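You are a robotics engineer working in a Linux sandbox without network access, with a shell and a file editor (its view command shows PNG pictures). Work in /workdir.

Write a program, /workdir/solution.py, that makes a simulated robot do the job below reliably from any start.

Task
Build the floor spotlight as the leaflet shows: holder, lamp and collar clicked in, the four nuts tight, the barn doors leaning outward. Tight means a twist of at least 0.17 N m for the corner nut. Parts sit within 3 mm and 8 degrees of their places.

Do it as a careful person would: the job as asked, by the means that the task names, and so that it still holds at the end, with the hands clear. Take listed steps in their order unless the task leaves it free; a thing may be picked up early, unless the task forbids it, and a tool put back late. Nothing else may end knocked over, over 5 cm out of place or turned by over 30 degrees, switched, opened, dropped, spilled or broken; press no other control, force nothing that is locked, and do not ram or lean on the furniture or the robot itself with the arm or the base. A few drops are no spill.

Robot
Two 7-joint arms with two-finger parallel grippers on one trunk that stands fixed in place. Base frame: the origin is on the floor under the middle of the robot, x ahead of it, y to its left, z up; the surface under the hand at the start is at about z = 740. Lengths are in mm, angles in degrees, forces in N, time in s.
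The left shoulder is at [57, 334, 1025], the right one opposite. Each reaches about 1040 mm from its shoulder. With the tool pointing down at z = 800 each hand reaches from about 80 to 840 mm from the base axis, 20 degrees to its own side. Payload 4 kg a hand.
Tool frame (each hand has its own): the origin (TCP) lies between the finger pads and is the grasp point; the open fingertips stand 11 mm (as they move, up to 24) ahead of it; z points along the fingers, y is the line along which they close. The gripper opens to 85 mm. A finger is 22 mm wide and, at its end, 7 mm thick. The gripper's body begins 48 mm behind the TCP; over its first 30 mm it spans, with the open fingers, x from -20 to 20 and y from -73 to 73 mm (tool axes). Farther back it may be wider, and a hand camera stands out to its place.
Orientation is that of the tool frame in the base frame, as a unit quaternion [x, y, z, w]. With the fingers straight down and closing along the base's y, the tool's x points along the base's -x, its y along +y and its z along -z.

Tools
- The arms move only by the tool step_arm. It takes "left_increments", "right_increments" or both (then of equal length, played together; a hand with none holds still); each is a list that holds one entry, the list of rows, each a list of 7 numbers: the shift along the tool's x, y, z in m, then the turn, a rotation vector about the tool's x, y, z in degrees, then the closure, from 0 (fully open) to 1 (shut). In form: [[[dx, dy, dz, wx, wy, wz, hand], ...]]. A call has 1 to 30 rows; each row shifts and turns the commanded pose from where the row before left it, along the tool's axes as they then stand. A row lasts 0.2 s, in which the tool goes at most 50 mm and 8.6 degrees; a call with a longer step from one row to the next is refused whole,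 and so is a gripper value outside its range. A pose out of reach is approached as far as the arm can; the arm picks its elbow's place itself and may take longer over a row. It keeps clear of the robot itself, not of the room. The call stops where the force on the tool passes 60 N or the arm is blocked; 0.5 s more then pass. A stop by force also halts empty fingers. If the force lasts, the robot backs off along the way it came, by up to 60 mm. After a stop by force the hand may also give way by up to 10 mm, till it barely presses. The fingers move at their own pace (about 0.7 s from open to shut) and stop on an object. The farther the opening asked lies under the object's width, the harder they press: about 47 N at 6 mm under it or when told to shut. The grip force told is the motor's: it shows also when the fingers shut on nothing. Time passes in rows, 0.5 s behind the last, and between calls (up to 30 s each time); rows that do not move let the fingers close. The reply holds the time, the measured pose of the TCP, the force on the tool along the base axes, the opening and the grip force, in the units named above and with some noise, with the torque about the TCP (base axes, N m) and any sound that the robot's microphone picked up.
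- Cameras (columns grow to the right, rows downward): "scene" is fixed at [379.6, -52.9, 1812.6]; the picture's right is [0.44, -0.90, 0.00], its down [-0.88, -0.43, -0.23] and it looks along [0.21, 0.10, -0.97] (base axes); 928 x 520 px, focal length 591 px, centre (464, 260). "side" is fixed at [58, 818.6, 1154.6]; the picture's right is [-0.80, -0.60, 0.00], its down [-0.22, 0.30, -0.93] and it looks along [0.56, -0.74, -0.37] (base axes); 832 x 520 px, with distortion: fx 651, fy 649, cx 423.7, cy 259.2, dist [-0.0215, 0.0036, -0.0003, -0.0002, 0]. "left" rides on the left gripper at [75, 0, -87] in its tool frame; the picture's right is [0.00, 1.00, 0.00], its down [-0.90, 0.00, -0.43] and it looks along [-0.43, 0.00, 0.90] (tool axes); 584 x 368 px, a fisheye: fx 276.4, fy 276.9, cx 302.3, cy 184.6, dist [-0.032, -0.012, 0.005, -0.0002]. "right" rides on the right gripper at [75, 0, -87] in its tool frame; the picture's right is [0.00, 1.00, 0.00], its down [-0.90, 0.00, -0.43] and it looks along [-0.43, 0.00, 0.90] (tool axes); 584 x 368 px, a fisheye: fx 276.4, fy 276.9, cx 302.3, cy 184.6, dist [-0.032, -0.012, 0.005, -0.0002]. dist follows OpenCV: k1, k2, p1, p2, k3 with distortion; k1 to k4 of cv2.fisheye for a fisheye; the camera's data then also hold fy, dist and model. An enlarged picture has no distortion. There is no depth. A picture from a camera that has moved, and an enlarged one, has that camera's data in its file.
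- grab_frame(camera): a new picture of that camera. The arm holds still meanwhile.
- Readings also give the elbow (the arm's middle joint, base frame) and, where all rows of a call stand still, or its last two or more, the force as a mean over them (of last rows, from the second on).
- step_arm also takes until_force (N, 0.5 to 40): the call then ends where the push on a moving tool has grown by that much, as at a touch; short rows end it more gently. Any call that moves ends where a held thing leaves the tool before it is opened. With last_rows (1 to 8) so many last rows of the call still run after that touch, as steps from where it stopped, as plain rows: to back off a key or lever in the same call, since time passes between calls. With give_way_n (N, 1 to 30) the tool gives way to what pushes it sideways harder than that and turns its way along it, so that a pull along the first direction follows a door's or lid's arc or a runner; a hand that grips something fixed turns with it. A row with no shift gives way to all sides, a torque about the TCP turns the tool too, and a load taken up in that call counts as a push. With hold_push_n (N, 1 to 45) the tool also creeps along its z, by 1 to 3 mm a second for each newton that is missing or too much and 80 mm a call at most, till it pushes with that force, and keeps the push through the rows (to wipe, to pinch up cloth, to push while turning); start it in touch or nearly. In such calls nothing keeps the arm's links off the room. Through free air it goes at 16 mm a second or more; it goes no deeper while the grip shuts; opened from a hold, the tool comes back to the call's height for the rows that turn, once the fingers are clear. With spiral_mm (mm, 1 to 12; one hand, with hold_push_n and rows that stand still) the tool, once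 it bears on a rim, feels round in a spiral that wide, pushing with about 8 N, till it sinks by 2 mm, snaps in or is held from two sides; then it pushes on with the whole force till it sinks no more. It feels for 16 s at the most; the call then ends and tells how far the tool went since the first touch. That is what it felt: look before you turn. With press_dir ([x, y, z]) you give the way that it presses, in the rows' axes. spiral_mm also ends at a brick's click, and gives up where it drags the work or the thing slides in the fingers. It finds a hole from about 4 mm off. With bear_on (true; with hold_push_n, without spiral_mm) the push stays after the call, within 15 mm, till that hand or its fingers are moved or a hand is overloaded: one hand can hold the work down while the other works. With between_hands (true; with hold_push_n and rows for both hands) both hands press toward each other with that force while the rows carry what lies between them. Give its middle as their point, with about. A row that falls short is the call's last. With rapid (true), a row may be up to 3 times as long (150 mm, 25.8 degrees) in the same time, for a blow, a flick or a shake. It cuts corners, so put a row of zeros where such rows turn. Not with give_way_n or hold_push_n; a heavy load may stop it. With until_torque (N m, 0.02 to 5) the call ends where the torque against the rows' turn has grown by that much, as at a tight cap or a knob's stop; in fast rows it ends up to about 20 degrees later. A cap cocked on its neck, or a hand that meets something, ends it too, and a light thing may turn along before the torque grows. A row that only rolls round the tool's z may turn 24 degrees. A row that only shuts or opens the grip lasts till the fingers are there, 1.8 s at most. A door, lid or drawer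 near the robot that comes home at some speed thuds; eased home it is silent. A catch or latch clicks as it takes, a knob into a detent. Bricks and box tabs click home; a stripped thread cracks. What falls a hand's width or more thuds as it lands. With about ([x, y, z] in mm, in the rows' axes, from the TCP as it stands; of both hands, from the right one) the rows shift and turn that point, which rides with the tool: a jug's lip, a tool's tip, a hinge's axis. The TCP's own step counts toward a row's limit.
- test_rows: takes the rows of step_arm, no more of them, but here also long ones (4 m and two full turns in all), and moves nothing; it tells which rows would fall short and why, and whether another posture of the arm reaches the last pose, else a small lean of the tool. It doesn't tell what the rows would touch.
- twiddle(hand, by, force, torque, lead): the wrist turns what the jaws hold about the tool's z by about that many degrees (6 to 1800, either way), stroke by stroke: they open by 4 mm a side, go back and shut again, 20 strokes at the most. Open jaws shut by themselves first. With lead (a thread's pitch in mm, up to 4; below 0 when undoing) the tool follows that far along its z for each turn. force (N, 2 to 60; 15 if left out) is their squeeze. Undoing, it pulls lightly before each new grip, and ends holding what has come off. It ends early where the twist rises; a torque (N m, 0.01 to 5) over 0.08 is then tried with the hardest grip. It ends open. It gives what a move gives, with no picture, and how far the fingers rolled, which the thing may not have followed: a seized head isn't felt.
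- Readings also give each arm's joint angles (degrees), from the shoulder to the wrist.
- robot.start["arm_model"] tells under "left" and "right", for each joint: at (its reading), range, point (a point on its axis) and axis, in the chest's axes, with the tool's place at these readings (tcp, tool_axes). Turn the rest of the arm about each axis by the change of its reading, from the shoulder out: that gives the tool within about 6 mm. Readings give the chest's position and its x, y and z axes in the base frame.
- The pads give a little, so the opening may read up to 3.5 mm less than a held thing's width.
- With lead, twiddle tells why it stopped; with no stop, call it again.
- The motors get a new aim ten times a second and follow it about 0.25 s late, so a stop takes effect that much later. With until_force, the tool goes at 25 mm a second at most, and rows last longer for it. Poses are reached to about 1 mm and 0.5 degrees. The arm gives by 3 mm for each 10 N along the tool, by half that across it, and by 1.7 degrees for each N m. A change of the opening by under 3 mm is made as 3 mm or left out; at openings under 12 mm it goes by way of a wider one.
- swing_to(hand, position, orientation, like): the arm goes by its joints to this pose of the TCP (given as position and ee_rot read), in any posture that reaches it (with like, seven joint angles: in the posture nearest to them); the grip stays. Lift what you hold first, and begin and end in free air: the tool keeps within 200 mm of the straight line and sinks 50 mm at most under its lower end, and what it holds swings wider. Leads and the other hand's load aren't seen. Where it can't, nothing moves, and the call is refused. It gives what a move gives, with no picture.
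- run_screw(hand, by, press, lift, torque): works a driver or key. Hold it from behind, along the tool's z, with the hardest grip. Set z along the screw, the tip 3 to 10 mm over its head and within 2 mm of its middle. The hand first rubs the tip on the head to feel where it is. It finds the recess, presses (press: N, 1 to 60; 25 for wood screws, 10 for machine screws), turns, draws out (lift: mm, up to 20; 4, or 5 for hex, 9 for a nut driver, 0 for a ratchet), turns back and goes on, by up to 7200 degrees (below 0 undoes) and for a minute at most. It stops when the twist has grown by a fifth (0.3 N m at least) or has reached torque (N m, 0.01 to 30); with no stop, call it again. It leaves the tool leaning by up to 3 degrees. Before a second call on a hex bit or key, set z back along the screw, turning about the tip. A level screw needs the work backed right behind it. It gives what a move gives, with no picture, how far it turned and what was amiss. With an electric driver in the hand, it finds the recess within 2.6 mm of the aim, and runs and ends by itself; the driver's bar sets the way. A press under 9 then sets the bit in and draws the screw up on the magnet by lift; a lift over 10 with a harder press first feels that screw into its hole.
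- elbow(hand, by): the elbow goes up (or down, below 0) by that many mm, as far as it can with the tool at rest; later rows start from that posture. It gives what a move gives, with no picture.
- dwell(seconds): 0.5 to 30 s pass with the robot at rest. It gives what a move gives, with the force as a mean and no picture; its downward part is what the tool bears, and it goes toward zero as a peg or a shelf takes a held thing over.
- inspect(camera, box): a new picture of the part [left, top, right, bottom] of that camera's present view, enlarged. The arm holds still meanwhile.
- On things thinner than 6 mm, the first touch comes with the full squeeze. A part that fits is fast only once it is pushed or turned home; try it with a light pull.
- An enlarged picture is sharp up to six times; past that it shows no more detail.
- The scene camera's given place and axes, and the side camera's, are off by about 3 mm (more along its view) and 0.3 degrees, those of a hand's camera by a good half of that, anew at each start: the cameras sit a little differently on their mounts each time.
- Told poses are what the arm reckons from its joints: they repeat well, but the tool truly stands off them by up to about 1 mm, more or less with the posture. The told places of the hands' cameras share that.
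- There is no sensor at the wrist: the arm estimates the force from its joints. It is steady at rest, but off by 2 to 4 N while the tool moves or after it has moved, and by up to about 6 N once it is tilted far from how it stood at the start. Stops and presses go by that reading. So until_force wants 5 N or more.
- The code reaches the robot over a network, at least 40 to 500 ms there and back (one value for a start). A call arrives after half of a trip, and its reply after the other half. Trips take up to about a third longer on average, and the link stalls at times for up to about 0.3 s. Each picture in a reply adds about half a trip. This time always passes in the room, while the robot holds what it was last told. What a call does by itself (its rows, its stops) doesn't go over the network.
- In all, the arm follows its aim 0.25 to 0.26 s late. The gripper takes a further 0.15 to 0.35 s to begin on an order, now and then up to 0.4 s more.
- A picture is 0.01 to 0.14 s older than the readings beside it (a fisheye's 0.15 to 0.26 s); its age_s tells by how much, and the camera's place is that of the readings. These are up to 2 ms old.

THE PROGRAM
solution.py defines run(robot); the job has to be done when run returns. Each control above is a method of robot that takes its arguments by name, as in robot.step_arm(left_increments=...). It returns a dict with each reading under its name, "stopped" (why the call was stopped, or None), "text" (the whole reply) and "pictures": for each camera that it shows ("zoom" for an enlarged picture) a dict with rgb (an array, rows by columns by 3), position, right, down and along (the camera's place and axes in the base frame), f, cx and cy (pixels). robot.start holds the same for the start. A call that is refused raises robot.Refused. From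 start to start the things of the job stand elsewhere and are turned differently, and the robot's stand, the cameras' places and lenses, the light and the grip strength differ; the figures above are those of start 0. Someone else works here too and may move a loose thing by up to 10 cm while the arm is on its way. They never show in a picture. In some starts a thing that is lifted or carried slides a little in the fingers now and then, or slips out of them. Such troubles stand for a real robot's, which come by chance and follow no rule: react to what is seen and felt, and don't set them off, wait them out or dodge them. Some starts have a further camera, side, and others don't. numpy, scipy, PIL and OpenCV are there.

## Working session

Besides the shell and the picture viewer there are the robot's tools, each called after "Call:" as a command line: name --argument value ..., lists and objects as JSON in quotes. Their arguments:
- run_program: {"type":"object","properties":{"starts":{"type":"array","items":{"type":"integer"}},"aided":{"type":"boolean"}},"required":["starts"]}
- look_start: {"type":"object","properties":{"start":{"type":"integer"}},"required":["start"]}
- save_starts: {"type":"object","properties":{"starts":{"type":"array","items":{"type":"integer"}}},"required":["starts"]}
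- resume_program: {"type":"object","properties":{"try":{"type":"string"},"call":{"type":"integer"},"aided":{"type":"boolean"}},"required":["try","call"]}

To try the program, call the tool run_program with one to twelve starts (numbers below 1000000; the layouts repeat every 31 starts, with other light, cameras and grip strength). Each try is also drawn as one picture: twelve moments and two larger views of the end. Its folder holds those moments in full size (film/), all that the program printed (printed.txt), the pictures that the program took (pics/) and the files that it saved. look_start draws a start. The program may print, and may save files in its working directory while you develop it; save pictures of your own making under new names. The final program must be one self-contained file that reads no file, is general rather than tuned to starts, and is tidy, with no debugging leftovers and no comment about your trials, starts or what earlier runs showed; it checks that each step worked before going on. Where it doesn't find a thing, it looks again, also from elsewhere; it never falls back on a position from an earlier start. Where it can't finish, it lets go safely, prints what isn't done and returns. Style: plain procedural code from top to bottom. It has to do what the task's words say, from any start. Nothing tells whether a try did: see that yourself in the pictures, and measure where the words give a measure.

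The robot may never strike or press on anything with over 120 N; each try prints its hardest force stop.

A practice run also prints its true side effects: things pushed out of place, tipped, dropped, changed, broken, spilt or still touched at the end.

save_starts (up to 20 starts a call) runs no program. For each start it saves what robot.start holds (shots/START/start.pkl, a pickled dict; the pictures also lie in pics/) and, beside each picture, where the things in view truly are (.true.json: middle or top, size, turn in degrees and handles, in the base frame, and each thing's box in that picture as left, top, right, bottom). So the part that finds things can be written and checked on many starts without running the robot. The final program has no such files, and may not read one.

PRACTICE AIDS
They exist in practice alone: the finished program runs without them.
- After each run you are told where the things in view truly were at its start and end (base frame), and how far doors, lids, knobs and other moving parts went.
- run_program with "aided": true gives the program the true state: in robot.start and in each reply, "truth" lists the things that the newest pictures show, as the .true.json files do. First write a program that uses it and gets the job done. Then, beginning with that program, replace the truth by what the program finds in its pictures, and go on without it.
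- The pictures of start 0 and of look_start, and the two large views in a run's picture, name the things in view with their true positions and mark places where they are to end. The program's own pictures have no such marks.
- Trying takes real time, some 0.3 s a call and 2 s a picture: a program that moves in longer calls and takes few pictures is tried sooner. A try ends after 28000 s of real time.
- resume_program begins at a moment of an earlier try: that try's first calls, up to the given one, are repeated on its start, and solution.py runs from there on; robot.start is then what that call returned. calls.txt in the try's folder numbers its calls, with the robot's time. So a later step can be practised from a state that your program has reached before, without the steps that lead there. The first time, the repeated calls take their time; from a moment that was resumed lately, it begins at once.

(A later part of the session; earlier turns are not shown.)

```bash
cd /workdir; cat > solution.py <<'EOF'
import numpy as np
def run(robot):
    print(robot.start.keys())
    print(robot.start.get('truth'))
    print([a for a in dir(robot) if not a.startswith('_')])
    for box in ([410,10,560,110],[510,30,680,150],[410,80,540,180],[500,100,650,220],[400,10,680,240],
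                [390,265,520,385],[520,215,620,330],[560,310,700,390],[270,150,440,260]):
        r=robot.inspect(camera='scene',box=box)
        p=r['pictures']['zoom']
        print({k:(v if k!='rgb' else v.shape) for k,v in p.items()})
    print(r['text'])
    print(r.keys())
EOF
```

```text
(no output)
```

Call:
run_program --starts '[3]' --aided true

```text
start 3: the program ran to its end; ended at 2 s after 9 calls; force stops 0; side effects: none; picture: runs/003_start3/film.png
truly, at the start (base frame, mm): spotlight chassis middle [520.0, 362.0, 806.0], turned -50.0 degrees; reflector middle [571.0, 571.0, 755.0], turned 69.0 degrees; spill ring middle [460.0, 754.0, 750.0], turned 172.0 degrees; louvred panel middle [371.0, 544.0, 786.0], turned -59.0 degrees; plain panel middle [407.0, 565.0, 786.0], turned -59.0 degrees; louvred panel middle [443.0, 587.0, 786.0], turned -59.0 degrees; plain panel middle [480.0, 608.0, 786.0], turned -59.0 degrees; lens mount middle [765.0, 341.0, 755.0], turned 36.0 degrees; stepped lens middle [684.0, 67.0, 749.0], turned 102.0 degrees; amber filter middle [708.0, 195.0, 752.0], turned -13.0 degrees; barn door leaf middle [431.0, 479.0, 744.0], turned 26.0 degrees; barn door leaf middle [287.0, 570.0, 744.0], turned -42.0 degrees; barn door leaf middle [559.0, 796.0, 744.0], turned -30.0 degrees; barn door leaf middle [328.0, 796.0, 744.0], turned -18.0 degrees; lamp holder middle [577.0, 892.0, 752.0], turned 127.0 degrees; lamp capsule middle [394.0, 660.0, 752.0], turned -66.0 degrees
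truly, at the end (base frame, mm): spotlight chassis middle [520.0, 362.0, 806.0], turned -50.0 degrees; reflector middle [571.0, 571.0, 755.0], turned 69.0 degrees; spill ring middle [460.0, 754.0, 750.0], turned 172.0 degrees; louvred panel middle [371.0, 544.0, 786.0], turned -59.0 degrees; plain panel middle [407.0, 565.0, 786.0], turned -59.0 degrees; louvred panel middle [443.0, 587.0, 786.0], turned -59.0 degrees; plain panel middle [480.0, 608.0, 786.0], turned -59.0 degrees; lens mount middle [765.0, 341.0, 755.0], turned 36.0 degrees; stepped lens middle [684.0, 67.0, 749.0], turned 102.0 degrees; amber filter middle [708.0, 195.0, 752.0], turned -13.0 degrees; barn door leaf middle [431.0, 479.0, 744.0], turned 26.0 degrees; barn door leaf middle [287.0, 570.0, 744.0], turned -42.0 degrees; barn door leaf middle [559.0, 796.0, 744.0], turned -30.0 degrees; barn door leaf middle [328.0, 796.0, 744.0], turned -18.0 degrees; lamp holder middle [577.0, 892.0, 752.0], turned 127.0 degrees; lamp capsule middle [394.0, 660.0, 752.0], turned -66.0 degrees
37.0, 767.0]}]
['Refused', 'start']
{'position': array([ 393.2,  167.5, 1873.5]), 'right': array([ 0.7992, -0.6011,  0.    ]), 'down': array([-0.5734, -0.7624, -0.2998]), 'along': array([ 0.1802,  0.2396, -0.954 ]), 'f': 3236.3, 'cx': 354.8, 'cy': 1300.0, 'age_s': 0.037, 'rgb': (520, 928, 3)}
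{'position': array([ 393.2,  167.5, 1873.5]), 'right': array([ 0.7992, -0.6011,  0.    ]), 'down': array([-0.5734, -0.7624, -0.2998]), 'along': array([ 0.1802,  0.2396, -0.954 ]), 'f': 2696.9, 'cx': -103.7, 'cy': 996.7, 'age_s': 0.047, 'rgb': (520, 928, 3)}
{'position': array([ 393.2,  167.5, 1873.5]), 'right': array([ 0.7992, -0.6011,  0.    ]), 'down': array([-0.5734, -0.7624, -0.2998]), 'along': array([ 0.1802,  0.2396, -0.954 ]), 'f': 3236.3, 'cx': 406.8, 'cy': 936.0, 'age_s': 0.046, 'rgb': (520, 928, 3)}
{'position': array([ 393.2,  167.5, 1873.5]), 'right': array([ 0.7992, -0.6011,  0.    ]), 'down': array([-0.5734, -0.7624, -0.2998]), 'along': array([ 0.1802,  0.2396, -0.954 ]), 'f': 2696.9, 'cx': -17.0, 'cy': 693.3, 'age_s': 0.056, 'rgb': (520, 928, 3)}
{'position': array([ 393.2,  167.5, 1873.5]), 'right': array([ 0.7992, -0.6011,  0.    ]), 'down': array([-0.5734, -0.7624, -0.2998]), 'along': array([ 0.1802,  0.2396, -0.954 ]), 'f': 1407.1, 'cx': 292.2, 'cy': 565.2, 'age_s': 0.076, 'rgb': (520, 928, 3)}
{'position': array([ 393.2,  167.5, 1873.5]), 'right': array([ 0.7992, -0.6011,  0.    ]), 'down': array([-0.5734, -0.7624, -0.2998]), 'along': array([ 0.1802,  0.2396, -0.954 ]), 'f': 2696.9, 'cx': 503.0, 'cy': -21.7, 'age_s': 0.086, 'rgb': (520, 928, 3)}
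{'position': array([ 393.2,  167.5, 1873.5]), 'right': array([ 0.7992, -0.6011,  0.    ]), 'down': array([-0.5734, -0.7624, -0.2998]), 'along': array([ 0.1802,  0.2396, -0.954 ]), 'f': 2814.2, 'cx': -15.3, 'cy': 203.5, 'age_s': 0.059, 'rgb': (520, 928, 3)}
{'position': array([ 393.2,  167.5, 1873.5]), 'right': array([ 0.7992, -0.6011,  0.    ]), 'down': array([-0.5734, -0.7624, -0.2998]), 'along': array([ 0.1802,  0.2396, -0.954 ]), 'f': 4045.4, 'cx': -615.0, 'cy': -325.0, 'age_s': 0.059, 'rgb': (520, 928, 3)}
{'position': array([ 393.2,  167.5, 1873.5]), 'right': array([ 0.7992, -0.6011,  0.    ]), 'down': array([-0.5734, -0.7624, -0.2998]), 'along': array([ 0.1802,  0.2396, -0.954 ]), 'f': 2942.1, 'cx': 979.3, 'cy': 520.0, 'age_s': 0.059, 'rgb': (520, 928, 3)}
4.73 times; it has an f, cx and cy of its own
dict_keys(['stopped', 'text', '4.73 times; it has an f, cx and cy of its own', 'truth', 'pictures'])
```

```bash
cd /workdir; ls -R runs; cat runs/003_start3/calls.txt; head -c 1500 runs/003_start3/printed.txt
```

```text
runs:
003_start3

runs/003_start3:
calls.txt
film
film.png
pics
printed.txt
solution.py

runs/003_start3/film:
00_0s.png
01_0s.png
02_0s.png
03_0s.png
04_0s.png
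05_0s.png
06_2s.png
07_2s.png
08_2s.png
09_2s.png
10_2s.png
11_2s.png

runs/003_start3/pics:
000_left.json
000_left.png
000_right.json
000_right.png
000_scene.json
000_scene.png
000_side.json
000_side.png
001_zoom.json
001_zoom.png
002_zoom.json
002_zoom.png
003_zoom.json
003_zoom.png
004_zoom.json
004_zoom.png
005_zoom.json
005_zoom.png
006_zoom.json
006_zoom.png
007_zoom.json
007_zoom.png
008_zoom.json
008_zoom.png
009_zoom.json
009_zoom.png
1 0.1 s inspect
2 0.3 s inspect
3 0.6 s inspect
4 0.8 s inspect
5 1.0 s inspect
6 1.2 s inspect
7 1.4 s inspect
8 1.6 s inspect
9 1.8 s inspect
dict_keys(['stopped', 'text', 'time', 'left_position', 'left_ee_rot', 'left_ft_force', 'left_torque', 'left_grip_width', 'left_finger_force', 'left_joint angles', 'left_elbow', 'right_position', 'right_ee_rot', 'right_ft_force', 'right_torque', 'right_grip_width', 'right_finger_force', 'right_joint angles', 'right_elbow', 'chest position', 'chest axes', 'truth', 'pictures', 'arm_model'])
[{'name': 'spotlight chassis', 'centre': [520.0, 362.0, 806.0], 'size': [170.0, 140.0, 132.0], 'yaw': -50.0, 'tilt': 0, 'foot_top_z': [740.0, 872.0]}, {'name': 'reflector', 'centre': [571.0, 571.0, 755.0], 'size': [56.0, 56.0, 30.0], 'yaw': 69.0, 'tilt': 0, 'foot_top_z': [740.0, 770.0]}, {'name': 'spill ring', 'centre': [460.0, 754.0, 750.0], 'size': [56.0, 56.0, 20.0], 'yaw': 172.0, 'tilt': 0, 'foot_top_z': [740.0, 760.0]}, {'name': 'louvred panel', 'centre': [371.0, 544.0, 786.0], 'size': [85.0, 3.0, 79.0], 'yaw': -59.0, 'tilt': 0, 'foot_top_z': [746.0, 825.0]}, {'name': 'plain panel', 'centre': [407.0, 565.0, 786.0], 'size': [85.0, 3.0, 79.0], 'yaw': -59.0, 'tilt': 0, 'foot_top_z': [746.0, 825.0]}, {'name': 'louvred panel', 'centre': [443.0, 587.0, 786.0], 'size': [85.0, 3.0, 79.0], 'yaw': -59.0, 'tilt':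 0, 'foot_top_z': [746.0, 825.0]}, {'name': 'plain panel', 'centre': [480.0, 608.0, 786.0], 'size': [85.0, 3.0, 79.0], 'yaw': -59.0, 'tilt': 0, 'foot_top_z': [746.0, 825.0]}, {'name': 'lens mount', 'centre': [765.0, 341.0, 755.0], 'size': [112.0, 112.0, 14.0], 'yaw': 36.0, 'tilt': 0, 'foot_
```

View /workdir/runs/003_start3/pics/005_zoom.png

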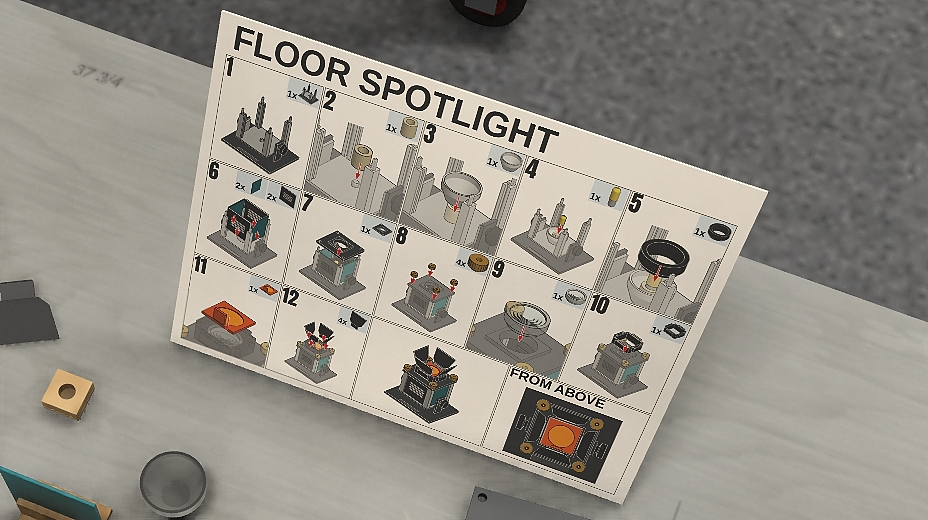

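View /workdir/runs/003_start3/pics/001_zoom.png

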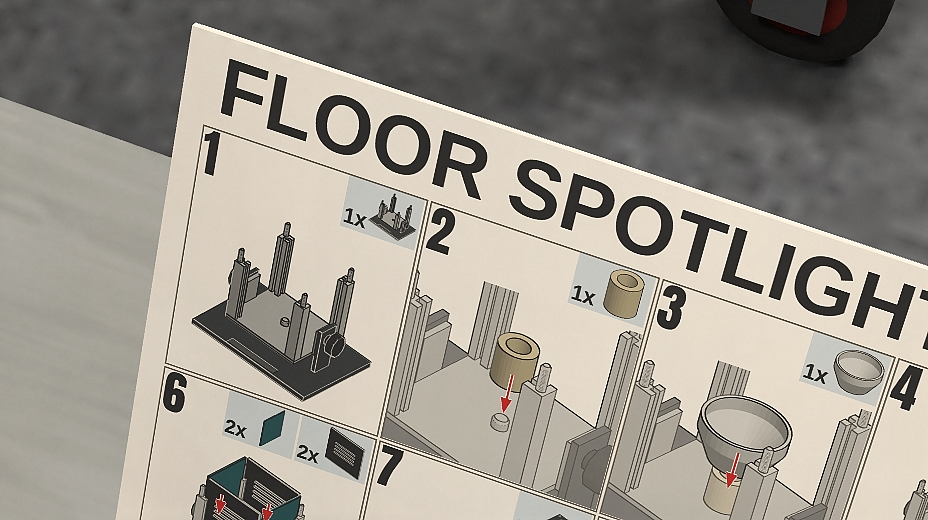

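View /workdir/runs/003_start3/pics/002_zoom.png

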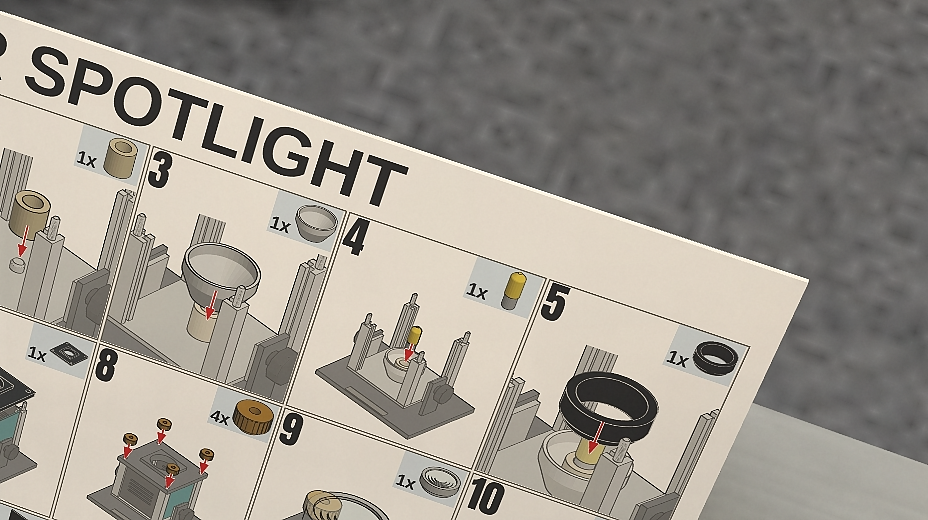

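View /workdir/runs/003_start3/pics/003_zoom.png

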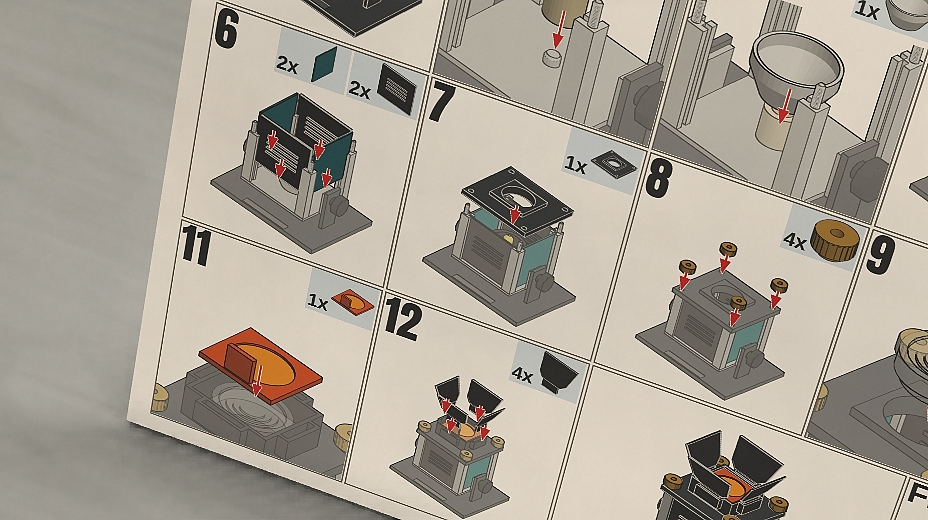

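View /workdir/runs/003_start3/pics/004_zoom.png

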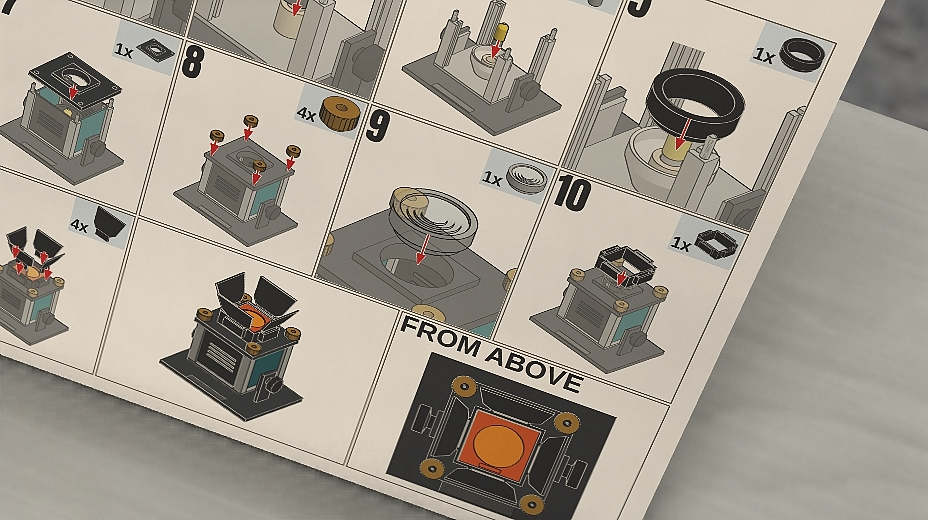

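View /workdir/runs/003_start3/film.png

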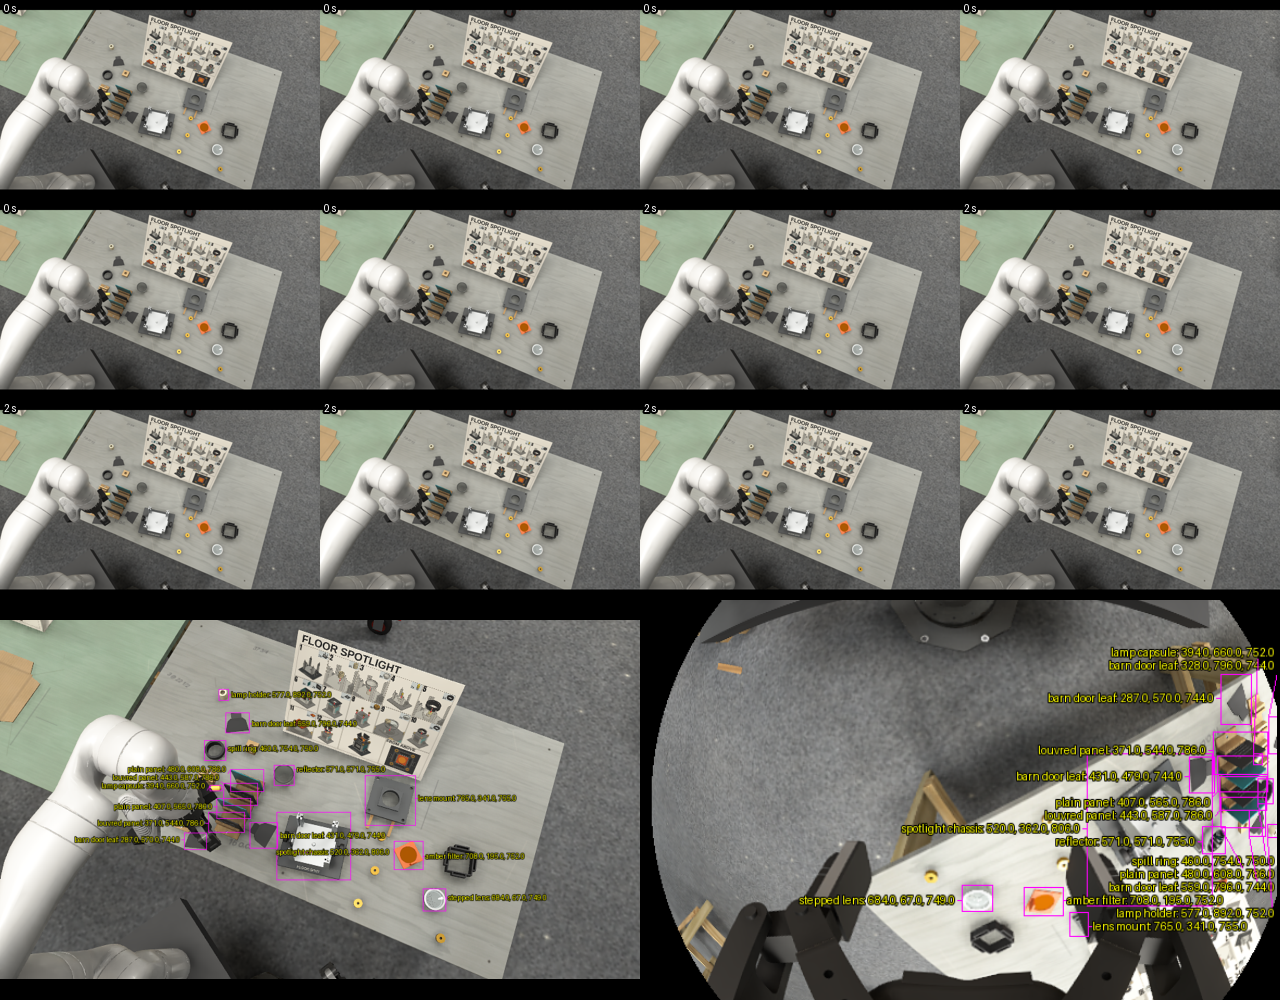

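View /workdir/runs/003_start3/pics/006_zoom.png

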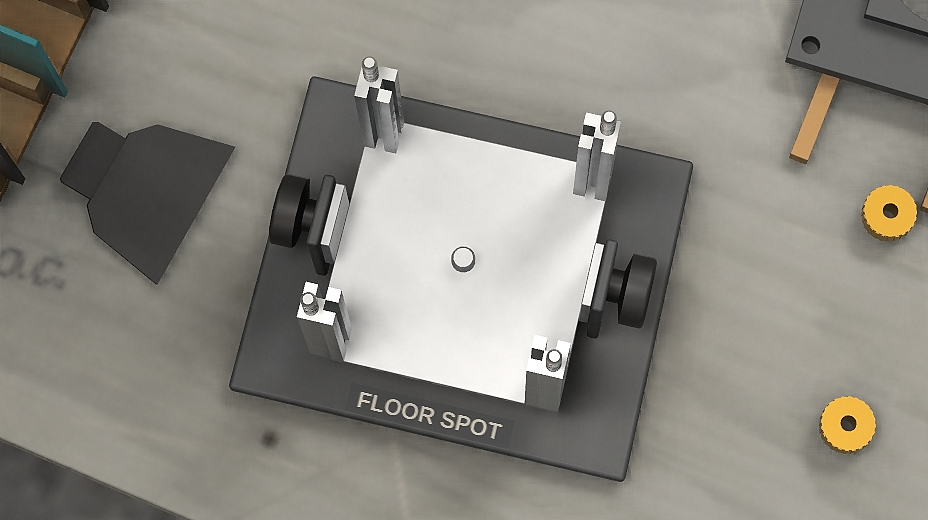

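View /workdir/runs/003_start3/pics/007_zoom.png

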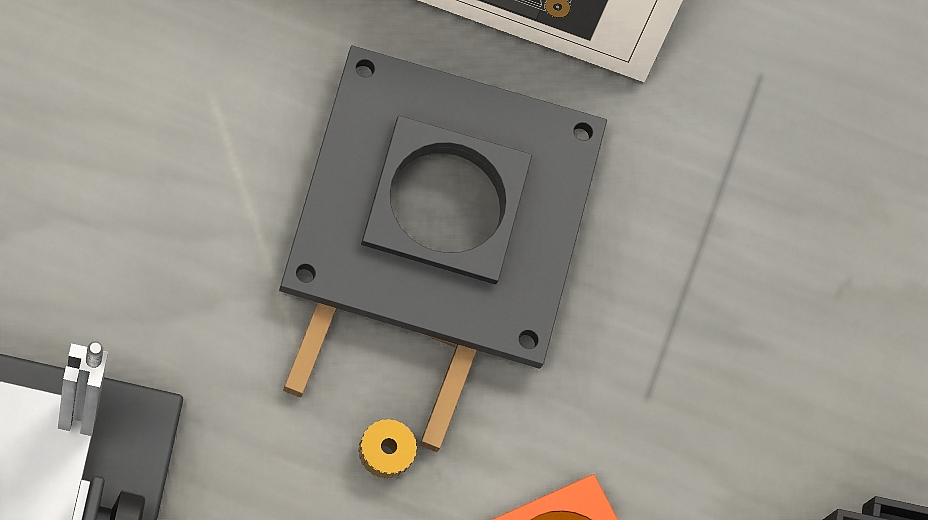

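View /workdir/runs/003_start3/pics/008_zoom.png

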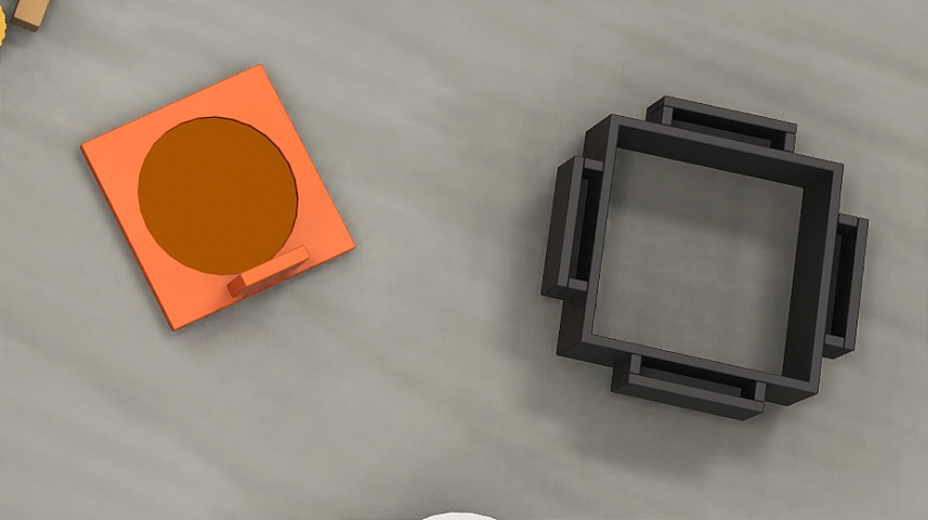

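View /workdir/runs/003_start3/pics/009_zoom.png

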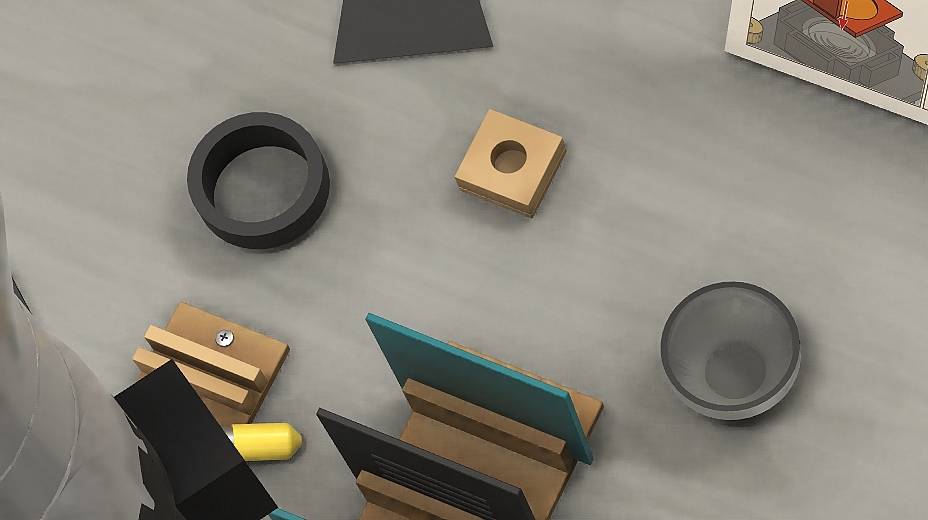

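```bash
cd /workdir; python3 -c "
import json,glob,pickle,numpy as np
for i in range(31):
    d={}
    for f in glob.glob(f'shots/{i}/pics/*.true.json'):
        for t in json.load(open(f))['things']:
            d[(t['name'],tuple(t['centre']))]=t
    s=pickle.load(open(f'shots/{i}/start.pkl','rb'))
    sc=s['pictures']['scene']
    ch=[t for t in d.values() if 'chassis' in t['name']][0]
    pa=[t for t in d.values() if 'panel' in t['name']][0]
    print(i,len(d),list(s['pictures']),'ch',ch['centre'],ch['yaw'],'pan',pa['yaw'],'sc',sc['position'],sc['f'],'L',s['left_position'],'R',s['right_position'],s['chest position'])
    print('    leaves',[(t['centre'],t['tilt']) for t in d.values() if 'leaf' in t['name']], 'odd',[(t['name'],t['centre'],t['tilt']) for t in d.values() if 'leaf' not in t['name'] and (t['tilt'] not in (0,) and not('capsule' in t['name'] and t['tilt']==90))], [t['centre'][2] for t in d.values() if 'mount' in t['name']])
"
```

```text
0 16 ['scene', 'right', 'left', 'side'] ch [624.0, 108.0, 806.0] -72.0 pan -77.0 sc [ 379.6  -52.9 1812.6] 591.3 L [478.1, 259.3, 1057.0] R [431.4, -157.6, 1068.7] [0.1, 0.1, 1024.8]
    leaves [([437.0, 162.0, 744.0], 114), ([733.0, 290.0, 744.0], 114), ([499.0, 63.0, 744.0], 114), ([493.0, 487.0, 744.0], 114)] odd [] [755.0]
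1 16 ['scene', 'right', 'left', 'side'] ch [539.0, -51.0, 806.0] -112.0 pan -103.0 sc [ 865.6   35.2 1891.6] 628.4 L [449.2, 97.7, 1102.5] R [526.1, -288.4, 1002.2] [-0.1, 0.1, 1024.6]
    leaves [([551.0, 340.0, 744.0], 114), ([753.0, 380.0, 744.0], 114), ([842.0, 239.0, 744.0], 114), ([727.0, 44.0, 742.0], 73)] odd [] [755.0]
2 16 ['scene', 'right', 'left', 'side'] ch [626.0, 67.0, 806.0] 0.0 pan -97.0 sc [ 816.6  259.3 2217.2] 714.3 L [489.4, 237.7, 1032.9] R [519.1, -160.8, 1013.2] [-0.1, -0.1, 1024.8]
    leaves [([649.0, 443.0, 747.0], 109), ([536.0, 480.0, 742.0], 73), ([754.0, 246.0, 744.0], 114), ([581.0, 558.0, 744.0], 114)] odd [] [755.0]
3 16 ['scene', 'right', 'left', 'side'] ch [520.0, 362.0, 806.0] -50.0 pan -59.0 sc [ 393.2  167.5 1873.5] 622.4 L [336.5, 469.0, 1097.6] R [372.9, 52.9, 1060.2] [0.2, -0.0, 1024.7]
    leaves [([431.0, 479.0, 744.0], 114), ([287.0, 570.0, 744.0], 114), ([559.0, 796.0, 744.0], 114), ([328.0, 796.0, 744.0], 114)] odd [('lamp capsule', [394.0, 660.0, 752.0], 107)] [755.0]
4 16 ['scene', 'right', 'left', 'side'] ch [537.0, 259.0, 806.0] -59.0 pan -75.0 sc [ 341.6  -90.8 1901.2] 612.7 L [471.8, 413.3, 1005.8] R [375.9, -19.8, 1096.2] [-0.1, -0.2, 1024.8]
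    leaves [([359.0, 332.0, 744.0], 114), ([330.0, 613.0, 744.0], 114), ([664.0, 561.0, 744.0], 114), ([559.0, 485.0, 744.0], 114)] odd [] [747.0]
5 16 ['scene', 'right', 'left', 'side'] ch [709.0, 21.0, 806.0] -82.0 pan -90.0 sc [ 459.8 -223.  1830.1] 455.5 L [483.8, 247.3, 1037.6] R [424.6, -176.8, 1071.4] [0.0, 0.0, 1024.6]
    leaves [([599.0, 363.0, 752.0], 67), ([532.0, 235.0, 747.0], 106), ([755.0, 474.0, 744.0], 114), ([708.0, 369.0, 743.0], 73)] odd [('lens mount', [785.0, -265.0, 751.0], 4)] [751.0]
6 16 ['scene', 'right', 'left', 'side'] ch [617.0, 120.0, 806.0] -98.0 pan -91.0 sc [ 250.   -32.7 2208.5] 714.3 L [476.4, 260.8, 1010.5] R [512.2, -180.9, 1036.7] [-0.0, 0.0, 1024.7]
    leaves [([777.0, 477.0, 744.0], 114), ([554.0, 467.0, 749.0], 68), ([447.0, 207.0, 744.0], 114), ([705.0, 293.0, 744.0], 114)] odd [] [755.0]
7 16 ['scene', 'right', 'left', 'side'] ch [594.0, -31.0, 806.0] -173.0 pan -78.0 sc [ 472.5 -188.4 1832.1] 519.5 L [425.3, 174.3, 1059.5] R [428.0, -166.4, 1104.8] [-0.1, -0.1, 1024.8]
    leaves [([602.0, 300.0, 747.0], 102), ([726.0, 383.0, 744.0], 114), ([612.0, 400.0, 744.0], 114), ([410.0, 366.0, 744.0], 114)] odd [] [755.0]
8 16 ['scene', 'right', 'left', 'side'] ch [702.0, 119.0, 806.0] -161.0 pan -86.0 sc [ 725.6 -121.6 1869.8] 535.9 L [472.2, 268.7, 1095.6] R [449.7, -97.6, 1030.2] [-0.0, -0.0, 1024.7]
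    leaves [([543.0, 439.0, 744.0], 114), ([478.0, 154.0, 744.0], 114), ([584.0, 514.0, 744.0], 114), ([697.0, 376.0, 744.0], 114)] odd [] [755.0]
9 16 ['scene', 'right', 'left', 'side'] ch [572.0, 193.0, 806.0] 105.0 pan -84.0 sc [ 811.    44.4 2147.2] 618.2 L [468.0, 475.4, 1083.6] R [377.0, 8.8, 1014.1] [-0.0, 0.1, 1024.8]
    leaves [([399.0, 493.0, 755.0], 44), ([431.0, 593.0, 744.0], 114), ([329.0, 380.0, 744.0], 114), ([470.0, 483.0, 759.0], 67)] odd [('lens mount', [689.0, -35.0, 753.0], 6)] [753.0]
10 16 ['scene', 'right', 'left', 'side'] ch [611.0, 157.0, 806.0] -177.0 pan -87.0 sc [ 825.1  161.2 1915.5] 613.5 L [464.6, 281.3, 1034.9] R [449.4, -99.4, 1060.7] [0.1, 0.0, 1024.7]
    leaves [([666.0, 336.0, 746.0], 116), ([757.0, 583.0, 744.0], 114), ([432.0, 217.0, 744.0], 114), ([549.0, 608.0, 744.0], 114)] odd [('lens mount', [745.0, -64.0, 754.0], 5)] [754.0]
11 16 ['scene', 'right', 'left', 'side'] ch [568.0, -62.0, 806.0] 170.0 pan -90.0 sc [ 882.2  -39.8 1808.6] 689.2 L [519.8, 158.7, 1010.5] R [548.8, -343.8, 1002.6] [-0.2, -0.1, 1024.6]
    leaves [([397.0, -60.0, 744.0], 114), ([701.0, 389.0, 744.0], 114), ([763.0, 293.0, 744.0], 114), ([627.0, 295.0, 744.0], 114)] odd [('lens mount', [640.0, -251.0, 754.0], 6)] [754.0]
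12 16 ['scene', 'right', 'left', 'side'] ch [620.0, 108.0, 806.0] -17.0 pan -88.0 sc [ 897.9  144.1 2221.8] 714.3 L [480.4, 403.2, 1006.3] R [452.3, -82.1, 1035.9] [0.1, -0.1, 1024.8]
    leaves [([367.0, 320.0, 746.0], 106), ([393.0, 41.0, 744.0], 114), ([516.0, 449.0, 751.0], 67), ([681.0, 447.0, 744.0], 114)] odd [] [755.0]
13 16 ['scene', 'right', 'left', 'side'] ch [591.0, 249.0, 806.0] 91.0 pan -77.0 sc [ 348.   -75.1 1832.9] 538.6 L [471.8, 468.7, 1081.4] R [376.1, -1.6, 1036.5] [0.1, 0.1, 1024.9]
    leaves [([452.0, 706.0, 744.0], 114), ([404.0, 441.0, 744.0], 114), ([734.0, 628.0, 744.0], 114), ([610.0, 711.0, 744.0], 114)] odd [] [747.0]
14 16 ['scene', 'right', 'left', 'side'] ch [618.0, 6.0, 806.0] 14.0 pan -86.0 sc [ 865.5  -74.4 1852.7] 562.2 L [443.3, 122.5, 1098.6] R [422.9, -180.4, 1087.1] [-0.0, -0.0, 1024.7]
    leaves [([679.0, 351.0, 744.0], 114), ([408.0, 341.0, 748.0], 118), ([777.0, 419.0, 744.0], 114), ([427.0, 233.0, 744.0], 114)] odd [] [755.0]
15 16 ['scene', 'right', 'left', 'side'] ch [548.0, 36.0, 806.0] -84.0 pan -90.0 sc [ 347.9  103.3 1908.5] 678.8 L [483.1, 249.3, 1010.8] R [503.2, -205.6, 1038.8] [0.0, 0.1, 1024.9]
    leaves [([700.0, 538.0, 744.0], 114), ([375.0, 91.0, 744.0], 114), ([783.0, 355.0, 744.0], 114), ([719.0, 67.0, 744.0], 114)] odd [] [755.0]
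16 16 ['scene', 'right', 'left', 'side'] ch [440.0, 472.0, 806.0] -51.0 pan -51.0 sc [ 494.4  645.3 2280.5] 699.7 L [485.3, 584.1, 1054.3] R [375.7, 17.9, 1027.4] [0.1, 0.2, 1024.9]
    leaves [([72.0, 709.0, 744.0], 114), ([296.0, 459.0, 744.0], 114), ([343.0, 901.0, 744.0], 114), ([480.0, 628.0, 744.0], 114)] odd [] [747.0]
17 16 ['scene', 'right', 'left', 'side'] ch [629.0, 180.0, 806.0] -78.0 pan -77.0 sc [ 373.8 -297.5 2141.1] 714.3 L [483.1, 400.0, 1027.3] R [450.5, -91.2, 1030.1] [-0.1, -0.1, 1024.8]
    leaves [([386.0, 313.0, 746.0], 111), ([363.0, 533.0, 744.0], 114), ([469.0, 424.0, 774.0], 2), ([774.0, 505.0, 744.0], 114)] odd [('lens mount', [667.0, -13.0, 753.0], 5)] [753.0]
18 16 ['scene', 'right', 'left', 'side'] ch [645.0, -25.0, 806.0] -102.0 pan -95.0 sc [ 377.  -122.9 1876. ] 588.8 L [436.0, 147.0, 1082.3] R [426.0, -173.4, 1081.8] [0.2, -0.1, 1024.7]
    leaves [([492.0, 126.0, 744.0], 114), ([739.0, 409.0, 744.0], 114), ([533.0, 373.0, 744.0], 114), ([813.0, -10.0, 744.0], 114)] odd [] [755.0]
19 16 ['scene', 'right', 'left', 'side'] ch [685.0, -76.0, 806.0] -91.0 pan -91.0 sc [ 416.7   32.1 1841.4] 592.9 L [522.0, 152.1, 1001.7] R [465.6, -280.7, 1016.7] [0.2, -0.0, 1024.9]
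    leaves [([829.0, 201.0, 744.0], 114), ([555.0, 7.0, 744.0], 114), ([752.0, 317.0, 744.0], 114), ([517.0, 162.0, 746.0], 111)] odd [('lens mount', [701.0, -273.0, 754.0], 6)] [754.0]
20 16 ['scene', 'right', 'left', 'side'] ch [615.0, -92.0, 806.0] 152.0 pan -98.0 sc [ 838.1  -45.5 2239.3] 714.3 L [446.5, 109.3, 1050.3] R [471.9, -418.4, 1073.9] [0.0, 0.1, 1024.9]
    leaves [([530.0, 355.0, 744.0], 114), ([457.0, 18.0, 744.0], 114), ([670.0, 88.0, 749.0], 104), ([603.0, 179.0, 745.0], 79)] odd [('lens mount', [532.0, -302.0, 753.0], 6)] [753.0]
21 16 ['scene', 'right', 'left', 'side'] ch [698.0, -89.0, 806.0] 179.0 pan -92.0 sc [ 276.3 -162.3 1845. ] 682.6 L [527.4, 129.9, 1022.8] R [450.2, -304.4, 1105.0] [-0.1, 0.0, 1024.8]
    leaves [([444.0, 119.0, 744.0], 114), ([780.0, 130.0, 751.0], 106), ([515.0, -16.0, 744.0], 114), ([525.0, 336.0, 744.0], 114)] odd [('lens mount', [724.0, -313.0, 753.0], 6)] [753.0]
22 16 ['scene', 'right', 'left', 'side'] ch [663.0, -74.0, 806.0] -103.0 pan -105.0 sc [ 351.4  116.9 1925.2] 714.3 L [454.2, 71.7, 1046.7] R [457.7, -292.9, 1035.7] [0.1, -0.2, 1024.7]
    leaves [([777.0, 188.0, 744.0], 114), ([710.0, 383.0, 744.0], 114), ([817.0, 35.0, 744.0], 114), ([641.0, 210.0, 751.0], 67)] odd [] [755.0]
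23 16 ['scene', 'right', 'left', 'side'] ch [564.0, -5.0, 806.0] 58.0 pan -98.0 sc [ 658.1  225.7 1885.3] 440.4 L [537.3, 81.8, 1002.0] R [474.3, -266.4, 1091.2] [0.0, 0.1, 1024.8]
    leaves [([443.0, 61.0, 744.0], 114), ([539.0, 234.0, 753.0], 51), ([844.0, 387.0, 744.0], 114), ([746.0, 86.0, 744.0], 114)] odd [('louvred panel', [522.0, 166.0, 786.0], 1), ('lens mount', [692.0, -212.0, 754.0], 5)] [754.0]
24 16 ['scene', 'right', 'left', 'side'] ch [669.0, -45.0, 806.0] -100.0 pan -99.0 sc [ 517.2  284.4 1835.1] 544.2 L [444.7, 117.3, 1096.2] R [516.2, -352.9, 1026.9] [-0.1, 0.2, 1024.8]
    leaves [([663.0, 294.0, 744.0], 114), ([810.0, -44.0, 744.0], 114), ([944.0, 257.0, 744.0], 114), ([837.0, 366.0, 744.0], 114)] odd [] [755.0]
25 16 ['scene', 'right', 'left', 'side'] ch [583.0, -38.0, 806.0] -165.0 pan -96.0 sc [ 941.  -171.9 1852.3] 651.5 L [538.7, 73.8, 1034.3] R [468.5, -275.7, 1082.8] [-0.0, 0.0, 1024.7]
    leaves [([823.0, 40.0, 744.0], 114), ([721.0, 463.0, 744.0], 114), ([509.0, 180.0, 746.0], 106), ([814.0, -63.0, 744.0], 114)] odd [('lens mount', [745.0, -281.0, 754.0], 5)] [754.0]
26 16 ['scene', 'right', 'left', 'side'] ch [612.0, 143.0, 806.0] -129.0 pan -86.0 sc [ 884.6   89.3 1852.3] 610.7 L [511.6, 298.2, 1001.8] R [454.6, -72.0, 1086.2] [0.0, 0.1, 1024.8]
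    leaves [([447.0, 157.0, 744.0], 114), ([801.0, 535.0, 744.0], 114), ([495.0, 570.0, 744.0], 114), ([426.0, 210.0, 748.0], 101)] odd [] [755.0]
27 16 ['scene', 'right', 'left', 'side'] ch [493.0, 207.0, 806.0] 113.0 pan -76.0 sc [ 650.4  -10.8 1841.8] 449.3 L [451.1, 435.9, 1041.7] R [375.8, 18.7, 1042.1] [-0.1, -0.1, 1024.8]
    leaves [([533.0, 447.0, 744.0], 114), ([669.0, 539.0, 744.0], 114), ([437.0, 652.0, 744.0], 114), ([484.0, 524.0, 751.0], 96)] odd [] [755.0]
28 16 ['scene', 'right', 'left', 'side'] ch [608.0, 38.0, 806.0] -97.0 pan -96.0 sc [ 585.1  -89.1 1906. ] 574.1 L [432.5, 156.8, 1078.0] R [431.7, -159.6, 1102.9] [-0.1, 0.1, 1024.5]
    leaves [([746.0, 421.0, 744.0], 114), ([550.0, 486.0, 744.0], 114), ([661.0, 296.0, 744.0], 114), ([446.0, 412.0, 744.0], 114)] odd [] [755.0]
29 16 ['scene', 'right', 'left', 'side'] ch [577.0, -114.0, 806.0] 179.0 pan -98.0 sc [ 349.5   39.3 1863.5] 657.8 L [444.2, 116.8, 1049.3] R [418.0, -347.1, 1073.1] [-0.0, 0.1, 1024.9]
    leaves [([501.0, 225.0, 744.0], 114), ([599.0, 312.0, 744.0], 114), ([684.0, 341.0, 744.0], 114), ([813.0, 78.0, 752.0], 67)] odd [('lens mount', [744.0, -361.0, 755.0], 6)] [755.0]
30 16 ['scene', 'right', 'left', 'side'] ch [602.0, 266.0, 806.0] -164.0 pan -78.0 sc [ 383.4   47.  1911.3] 682.1 L [531.4, 532.4, 1012.4] R [374.8, -34.2, 1042.5] [-0.1, 0.2, 1024.7]
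    leaves [([447.0, 227.0, 744.0], 114), ([670.0, 733.0, 744.0], 114), ([743.0, 356.0, 744.0], 114), ([411.0, 423.0, 744.0], 114)] odd [] [747.0]
```

Call:
save_starts --starts '[31,36,67]'

```text
shots/31: start.pkl, pics/000_scene.true.json, pics/000_right.true.json, pics/000_left.true.json, pics/000_side.true.json
shots/36: start.pkl, pics/000_scene.true.json, pics/000_right.true.json, pics/000_left.true.json, pics/000_side.true.json
shots/67: start.pkl, pics/000_scene.true.json, pics/000_right.true.json, pics/000_left.true.json, pics/000_side.true.json
```

```bash
cd /workdir; cat > tmp/tr.py <<'EOF'
import json,glob,pickle,numpy as np
def truth(i):
    d={}
    for f in glob.glob(f'/workdir/shots/{i}/pics/*.true.json'):
        for t in json.load(open(f))['things']:
            d[(t['name'],tuple(t['centre']))]=t
    return list(d.values())
def start(i): return pickle.load(open(f'/workdir/shots/{i}/start.pkl','rb'))
EOF
python3 -c "
import sys; sys.path.insert(0,'tmp')
from tr import *
for i in (0,31,5,36,67):
    s=start(i); print(i,list(s['pictures']),s['pictures']['scene']['position'],s['pictures']['scene']['f'],s['pictures']['scene']['rgb'].shape,s['pictures']['left']['f'],s['pictures']['left']['rgb'].shape,s['left_position'],sorted([(t['name'][:8],t['centre']) for t in truth(i)])[:4])
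L=np.array([57,334]);R=np.array([57,-334])
for i in range(31):
    T=truth(i)
    f=lambda t:'%d/%d'%(np.linalg.norm(t['centre'][:2]-L),np.linalg.norm(t['centre'][:2]-R))
    m=lambda t:min(np.linalg.norm(t['centre'][:2]-L),np.linalg.norm(t['centre'][:2]-R))
    print(i,'ch',[f(t) for t in T if 'chassis' in t['name']],'pan',[f(t) for t in T if 'panel' in t['name']],'far',[(t['name'].split()[-1],int(m(t))) for t in T if m(t)>725])
"
```

```text
0 ['scene', 'right', 'left', 'side'] [ 379.6  -52.9 1812.6] 591.3 (520, 928, 3) 276.4 (368, 584, 3) [478.1, 259.3, 1057.0] [('amber fi', [658.0, -283.0, 752.0]), ('barn doo', [437.0, 162.0, 744.0]), ('barn doo', [493.0, 487.0, 744.0]), ('barn doo', [499.0, 63.0, 744.0])]
31 ['scene', 'right', 'left', 'side'] [ 498.8 -171.6 1805.8] 609.4 (520, 928, 3) 276.4 (368, 584, 3) [409.6, 208.9, 1097.1] [('amber fi', [658.0, -283.0, 752.0]), ('barn doo', [437.0, 162.0, 744.0]), ('barn doo', [493.0, 487.0, 744.0]), ('barn doo', [499.0, 63.0, 744.0])]
5 ['scene', 'right', 'left', 'side'] [ 459.8 -223.  1830.1] 455.5 (520, 928, 3) 276.4 (368, 584, 3) [483.8, 247.3, 1037.6] [('amber fi', [585.0, -120.0, 752.0]), ('barn doo', [532.0, 235.0, 747.0]), ('barn doo', [599.0, 363.0, 752.0]), ('barn doo', [708.0, 369.0, 743.0])]
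36 ['scene', 'right', 'left', 'side'] [ 459.   106.  1860.3] 545.3 (520, 928, 3) 276.4 (368, 584, 3) [495.6, 221.7, 1002.2] [('amber fi', [585.0, -120.0, 752.0]), ('barn doo', [532.0, 235.0, 747.0]), ('barn doo', [599.0, 363.0, 752.0]), ('barn doo', [708.0, 369.0, 743.0])]
67 ['scene', 'right', 'left', 'side'] [ 440.4  -95.2 1851.3] 642.2 (520, 928, 3) 276.4 (368, 584, 3) [483.0, 250.7, 1049.1] [('amber fi', [585.0, -120.0, 752.0]), ('barn doo', [532.0, 235.0, 747.0]), ('barn doo', [599.0, 363.0, 752.0]), ('barn doo', [708.0, 369.0, 743.0])]
0 ch ['610/718'] pan ['424/716', '463/748', '502/782', '541/815'] far [('ring', 829), ('mount', 734), ('lens', 784)]
1 ch ['616/558'] pan ['519/648', '560/672', '602/697', '643/725'] far [('ring', 846), ('leaf', 790), ('leaf', 730)]
2 ch ['628/696'] pan ['443/768', '485/789', '527/810', '569/835'] far [('ring', 776)]
3 ch ['463/835'] pan ['377/932', '419/964', '461/998', '503/1032'] far [('holder', 762)]
4 ch ['485/762'] pan ['349/801', '391/829', '432/858', '475/888'] far []
5 ch ['723/742'] pan ['543/751', '584/781', '625/812', '666/844'] far [('ring', 959), ('mount', 731), ('holder', 849)]
6 ch ['599/720'] pan ['463/777', '505/802', '547/829', '589/856'] far [('reflector', 785), ('lens', 748), ('leaf', 734), ('holder', 734)]
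7 ch ['649/616'] pan ['473/647', '508/682', '545/718', '582/754'] far [('mount', 734), ('holder', 766), ('capsule', 818)]
8 ch ['679/788'] pan ['458/740', '498/768', '539/798', '580/828'] far [('ring', 810)]
9 ch ['533/736'] pan ['370/770', '412/795', '454/820', '495/847'] far []
10 ch ['581/740'] pan ['432/780', '474/806', '516/833', '558/861'] far [('reflector', 780), ('mount', 739), ('lens', 740), ('leaf', 742), ('capsule', 740)]
11 ch ['646/578'] pan ['478/581', '514/612', '551/643', '589/676'] far []
12 ch ['606/715'] pan ['367/713', '409/737', '450/762', '492/789'] far [('filter', 726)]
13 ch ['540/790'] pan ['427/855', '469/884', '511/913', '553/944'] far [('mount', 768), ('filter', 740), ('leaf', 738)]
14 ch ['649/655'] pan ['452/700', '492/729', '532/759', '572/791'] far [('capsule', 747)]
15 ch ['574/614'] pan ['407/685', '447/710', '488/737', '529/764'] far [('leaf', 726)]
16 ch ['407/892'] pan ['280/899', '321/932', '362/966', '405/1000'] far [('mount', 745)]
17 ch ['592/769'] pan ['395/743', '435/774', '476/805', '517/838'] far [('filter', 766), ('leaf', 737)]
18 ch ['688/664'] pan ['525/699', '566/727', '606/755', '648/786'] far [('reflector', 736), ('ring', 926), ('leaf', 822), ('holder', 840)]
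19 ch ['749/678'] pan ['565/689', '604/721', '644/754', '684/788'] far [('leaf', 783), ('holder', 823), ('capsule', 897)]
20 ch ['702/608'] pan ['462/613', '502/638', '542/664', '583/692'] far [('reflector', 788), ('capsule', 753)]
21 ch ['767/686'] pan ['504/617', '541/646', '580/677', '619/709'] far [('leaf', 751), ('holder', 820), ('capsule', 768)]
22 ch ['730/659'] pan ['551/707', '593/730', '635/755', '677/782'] far [('ring', 777), ('filter', 762), ('leaf', 734), ('leaf', 816)]
23 ch ['609/604'] pan ['494/682', '535/711', '577/737', '618/765'] far [('reflector', 817), ('leaf', 788), ('leaf', 732)]
24 ch ['719/676'] pan ['553/693', '594/720', '636/749', '676/778'] far [('leaf', 806), ('leaf', 890), ('leaf', 780)]
25 ch ['644/603'] pan ['543/699', '584/728', '626/757', '666/787'] far [('ring', 749), ('leaf', 820), ('leaf', 804), ('capsule', 820)]
26 ch ['586/731'] pan ['415/762', '457/788', '498/815', '540/844'] far [('ring', 783), ('leaf', 770)]
27 ch ['454/694'] pan ['325/748', '366/775', '407/804', '448/833'] far []
28 ch ['625/664'] pan ['409/658', '450/680', '491/704', '532/730'] far [('holder', 754)]
29 ch ['686/564'] pan ['580/639', '619/669', '659/700', '699/733'] far [('reflector', 780), ('ring', 798), ('lens', 814), ('leaf', 798), ('holder', 733), ('capsule', 736)]
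30 ch ['549/810'] pan ['425/835', '467/864', '508/893', '550/924'] far [('reflector', 738), ('filter', 772), ('leaf', 731)]
```

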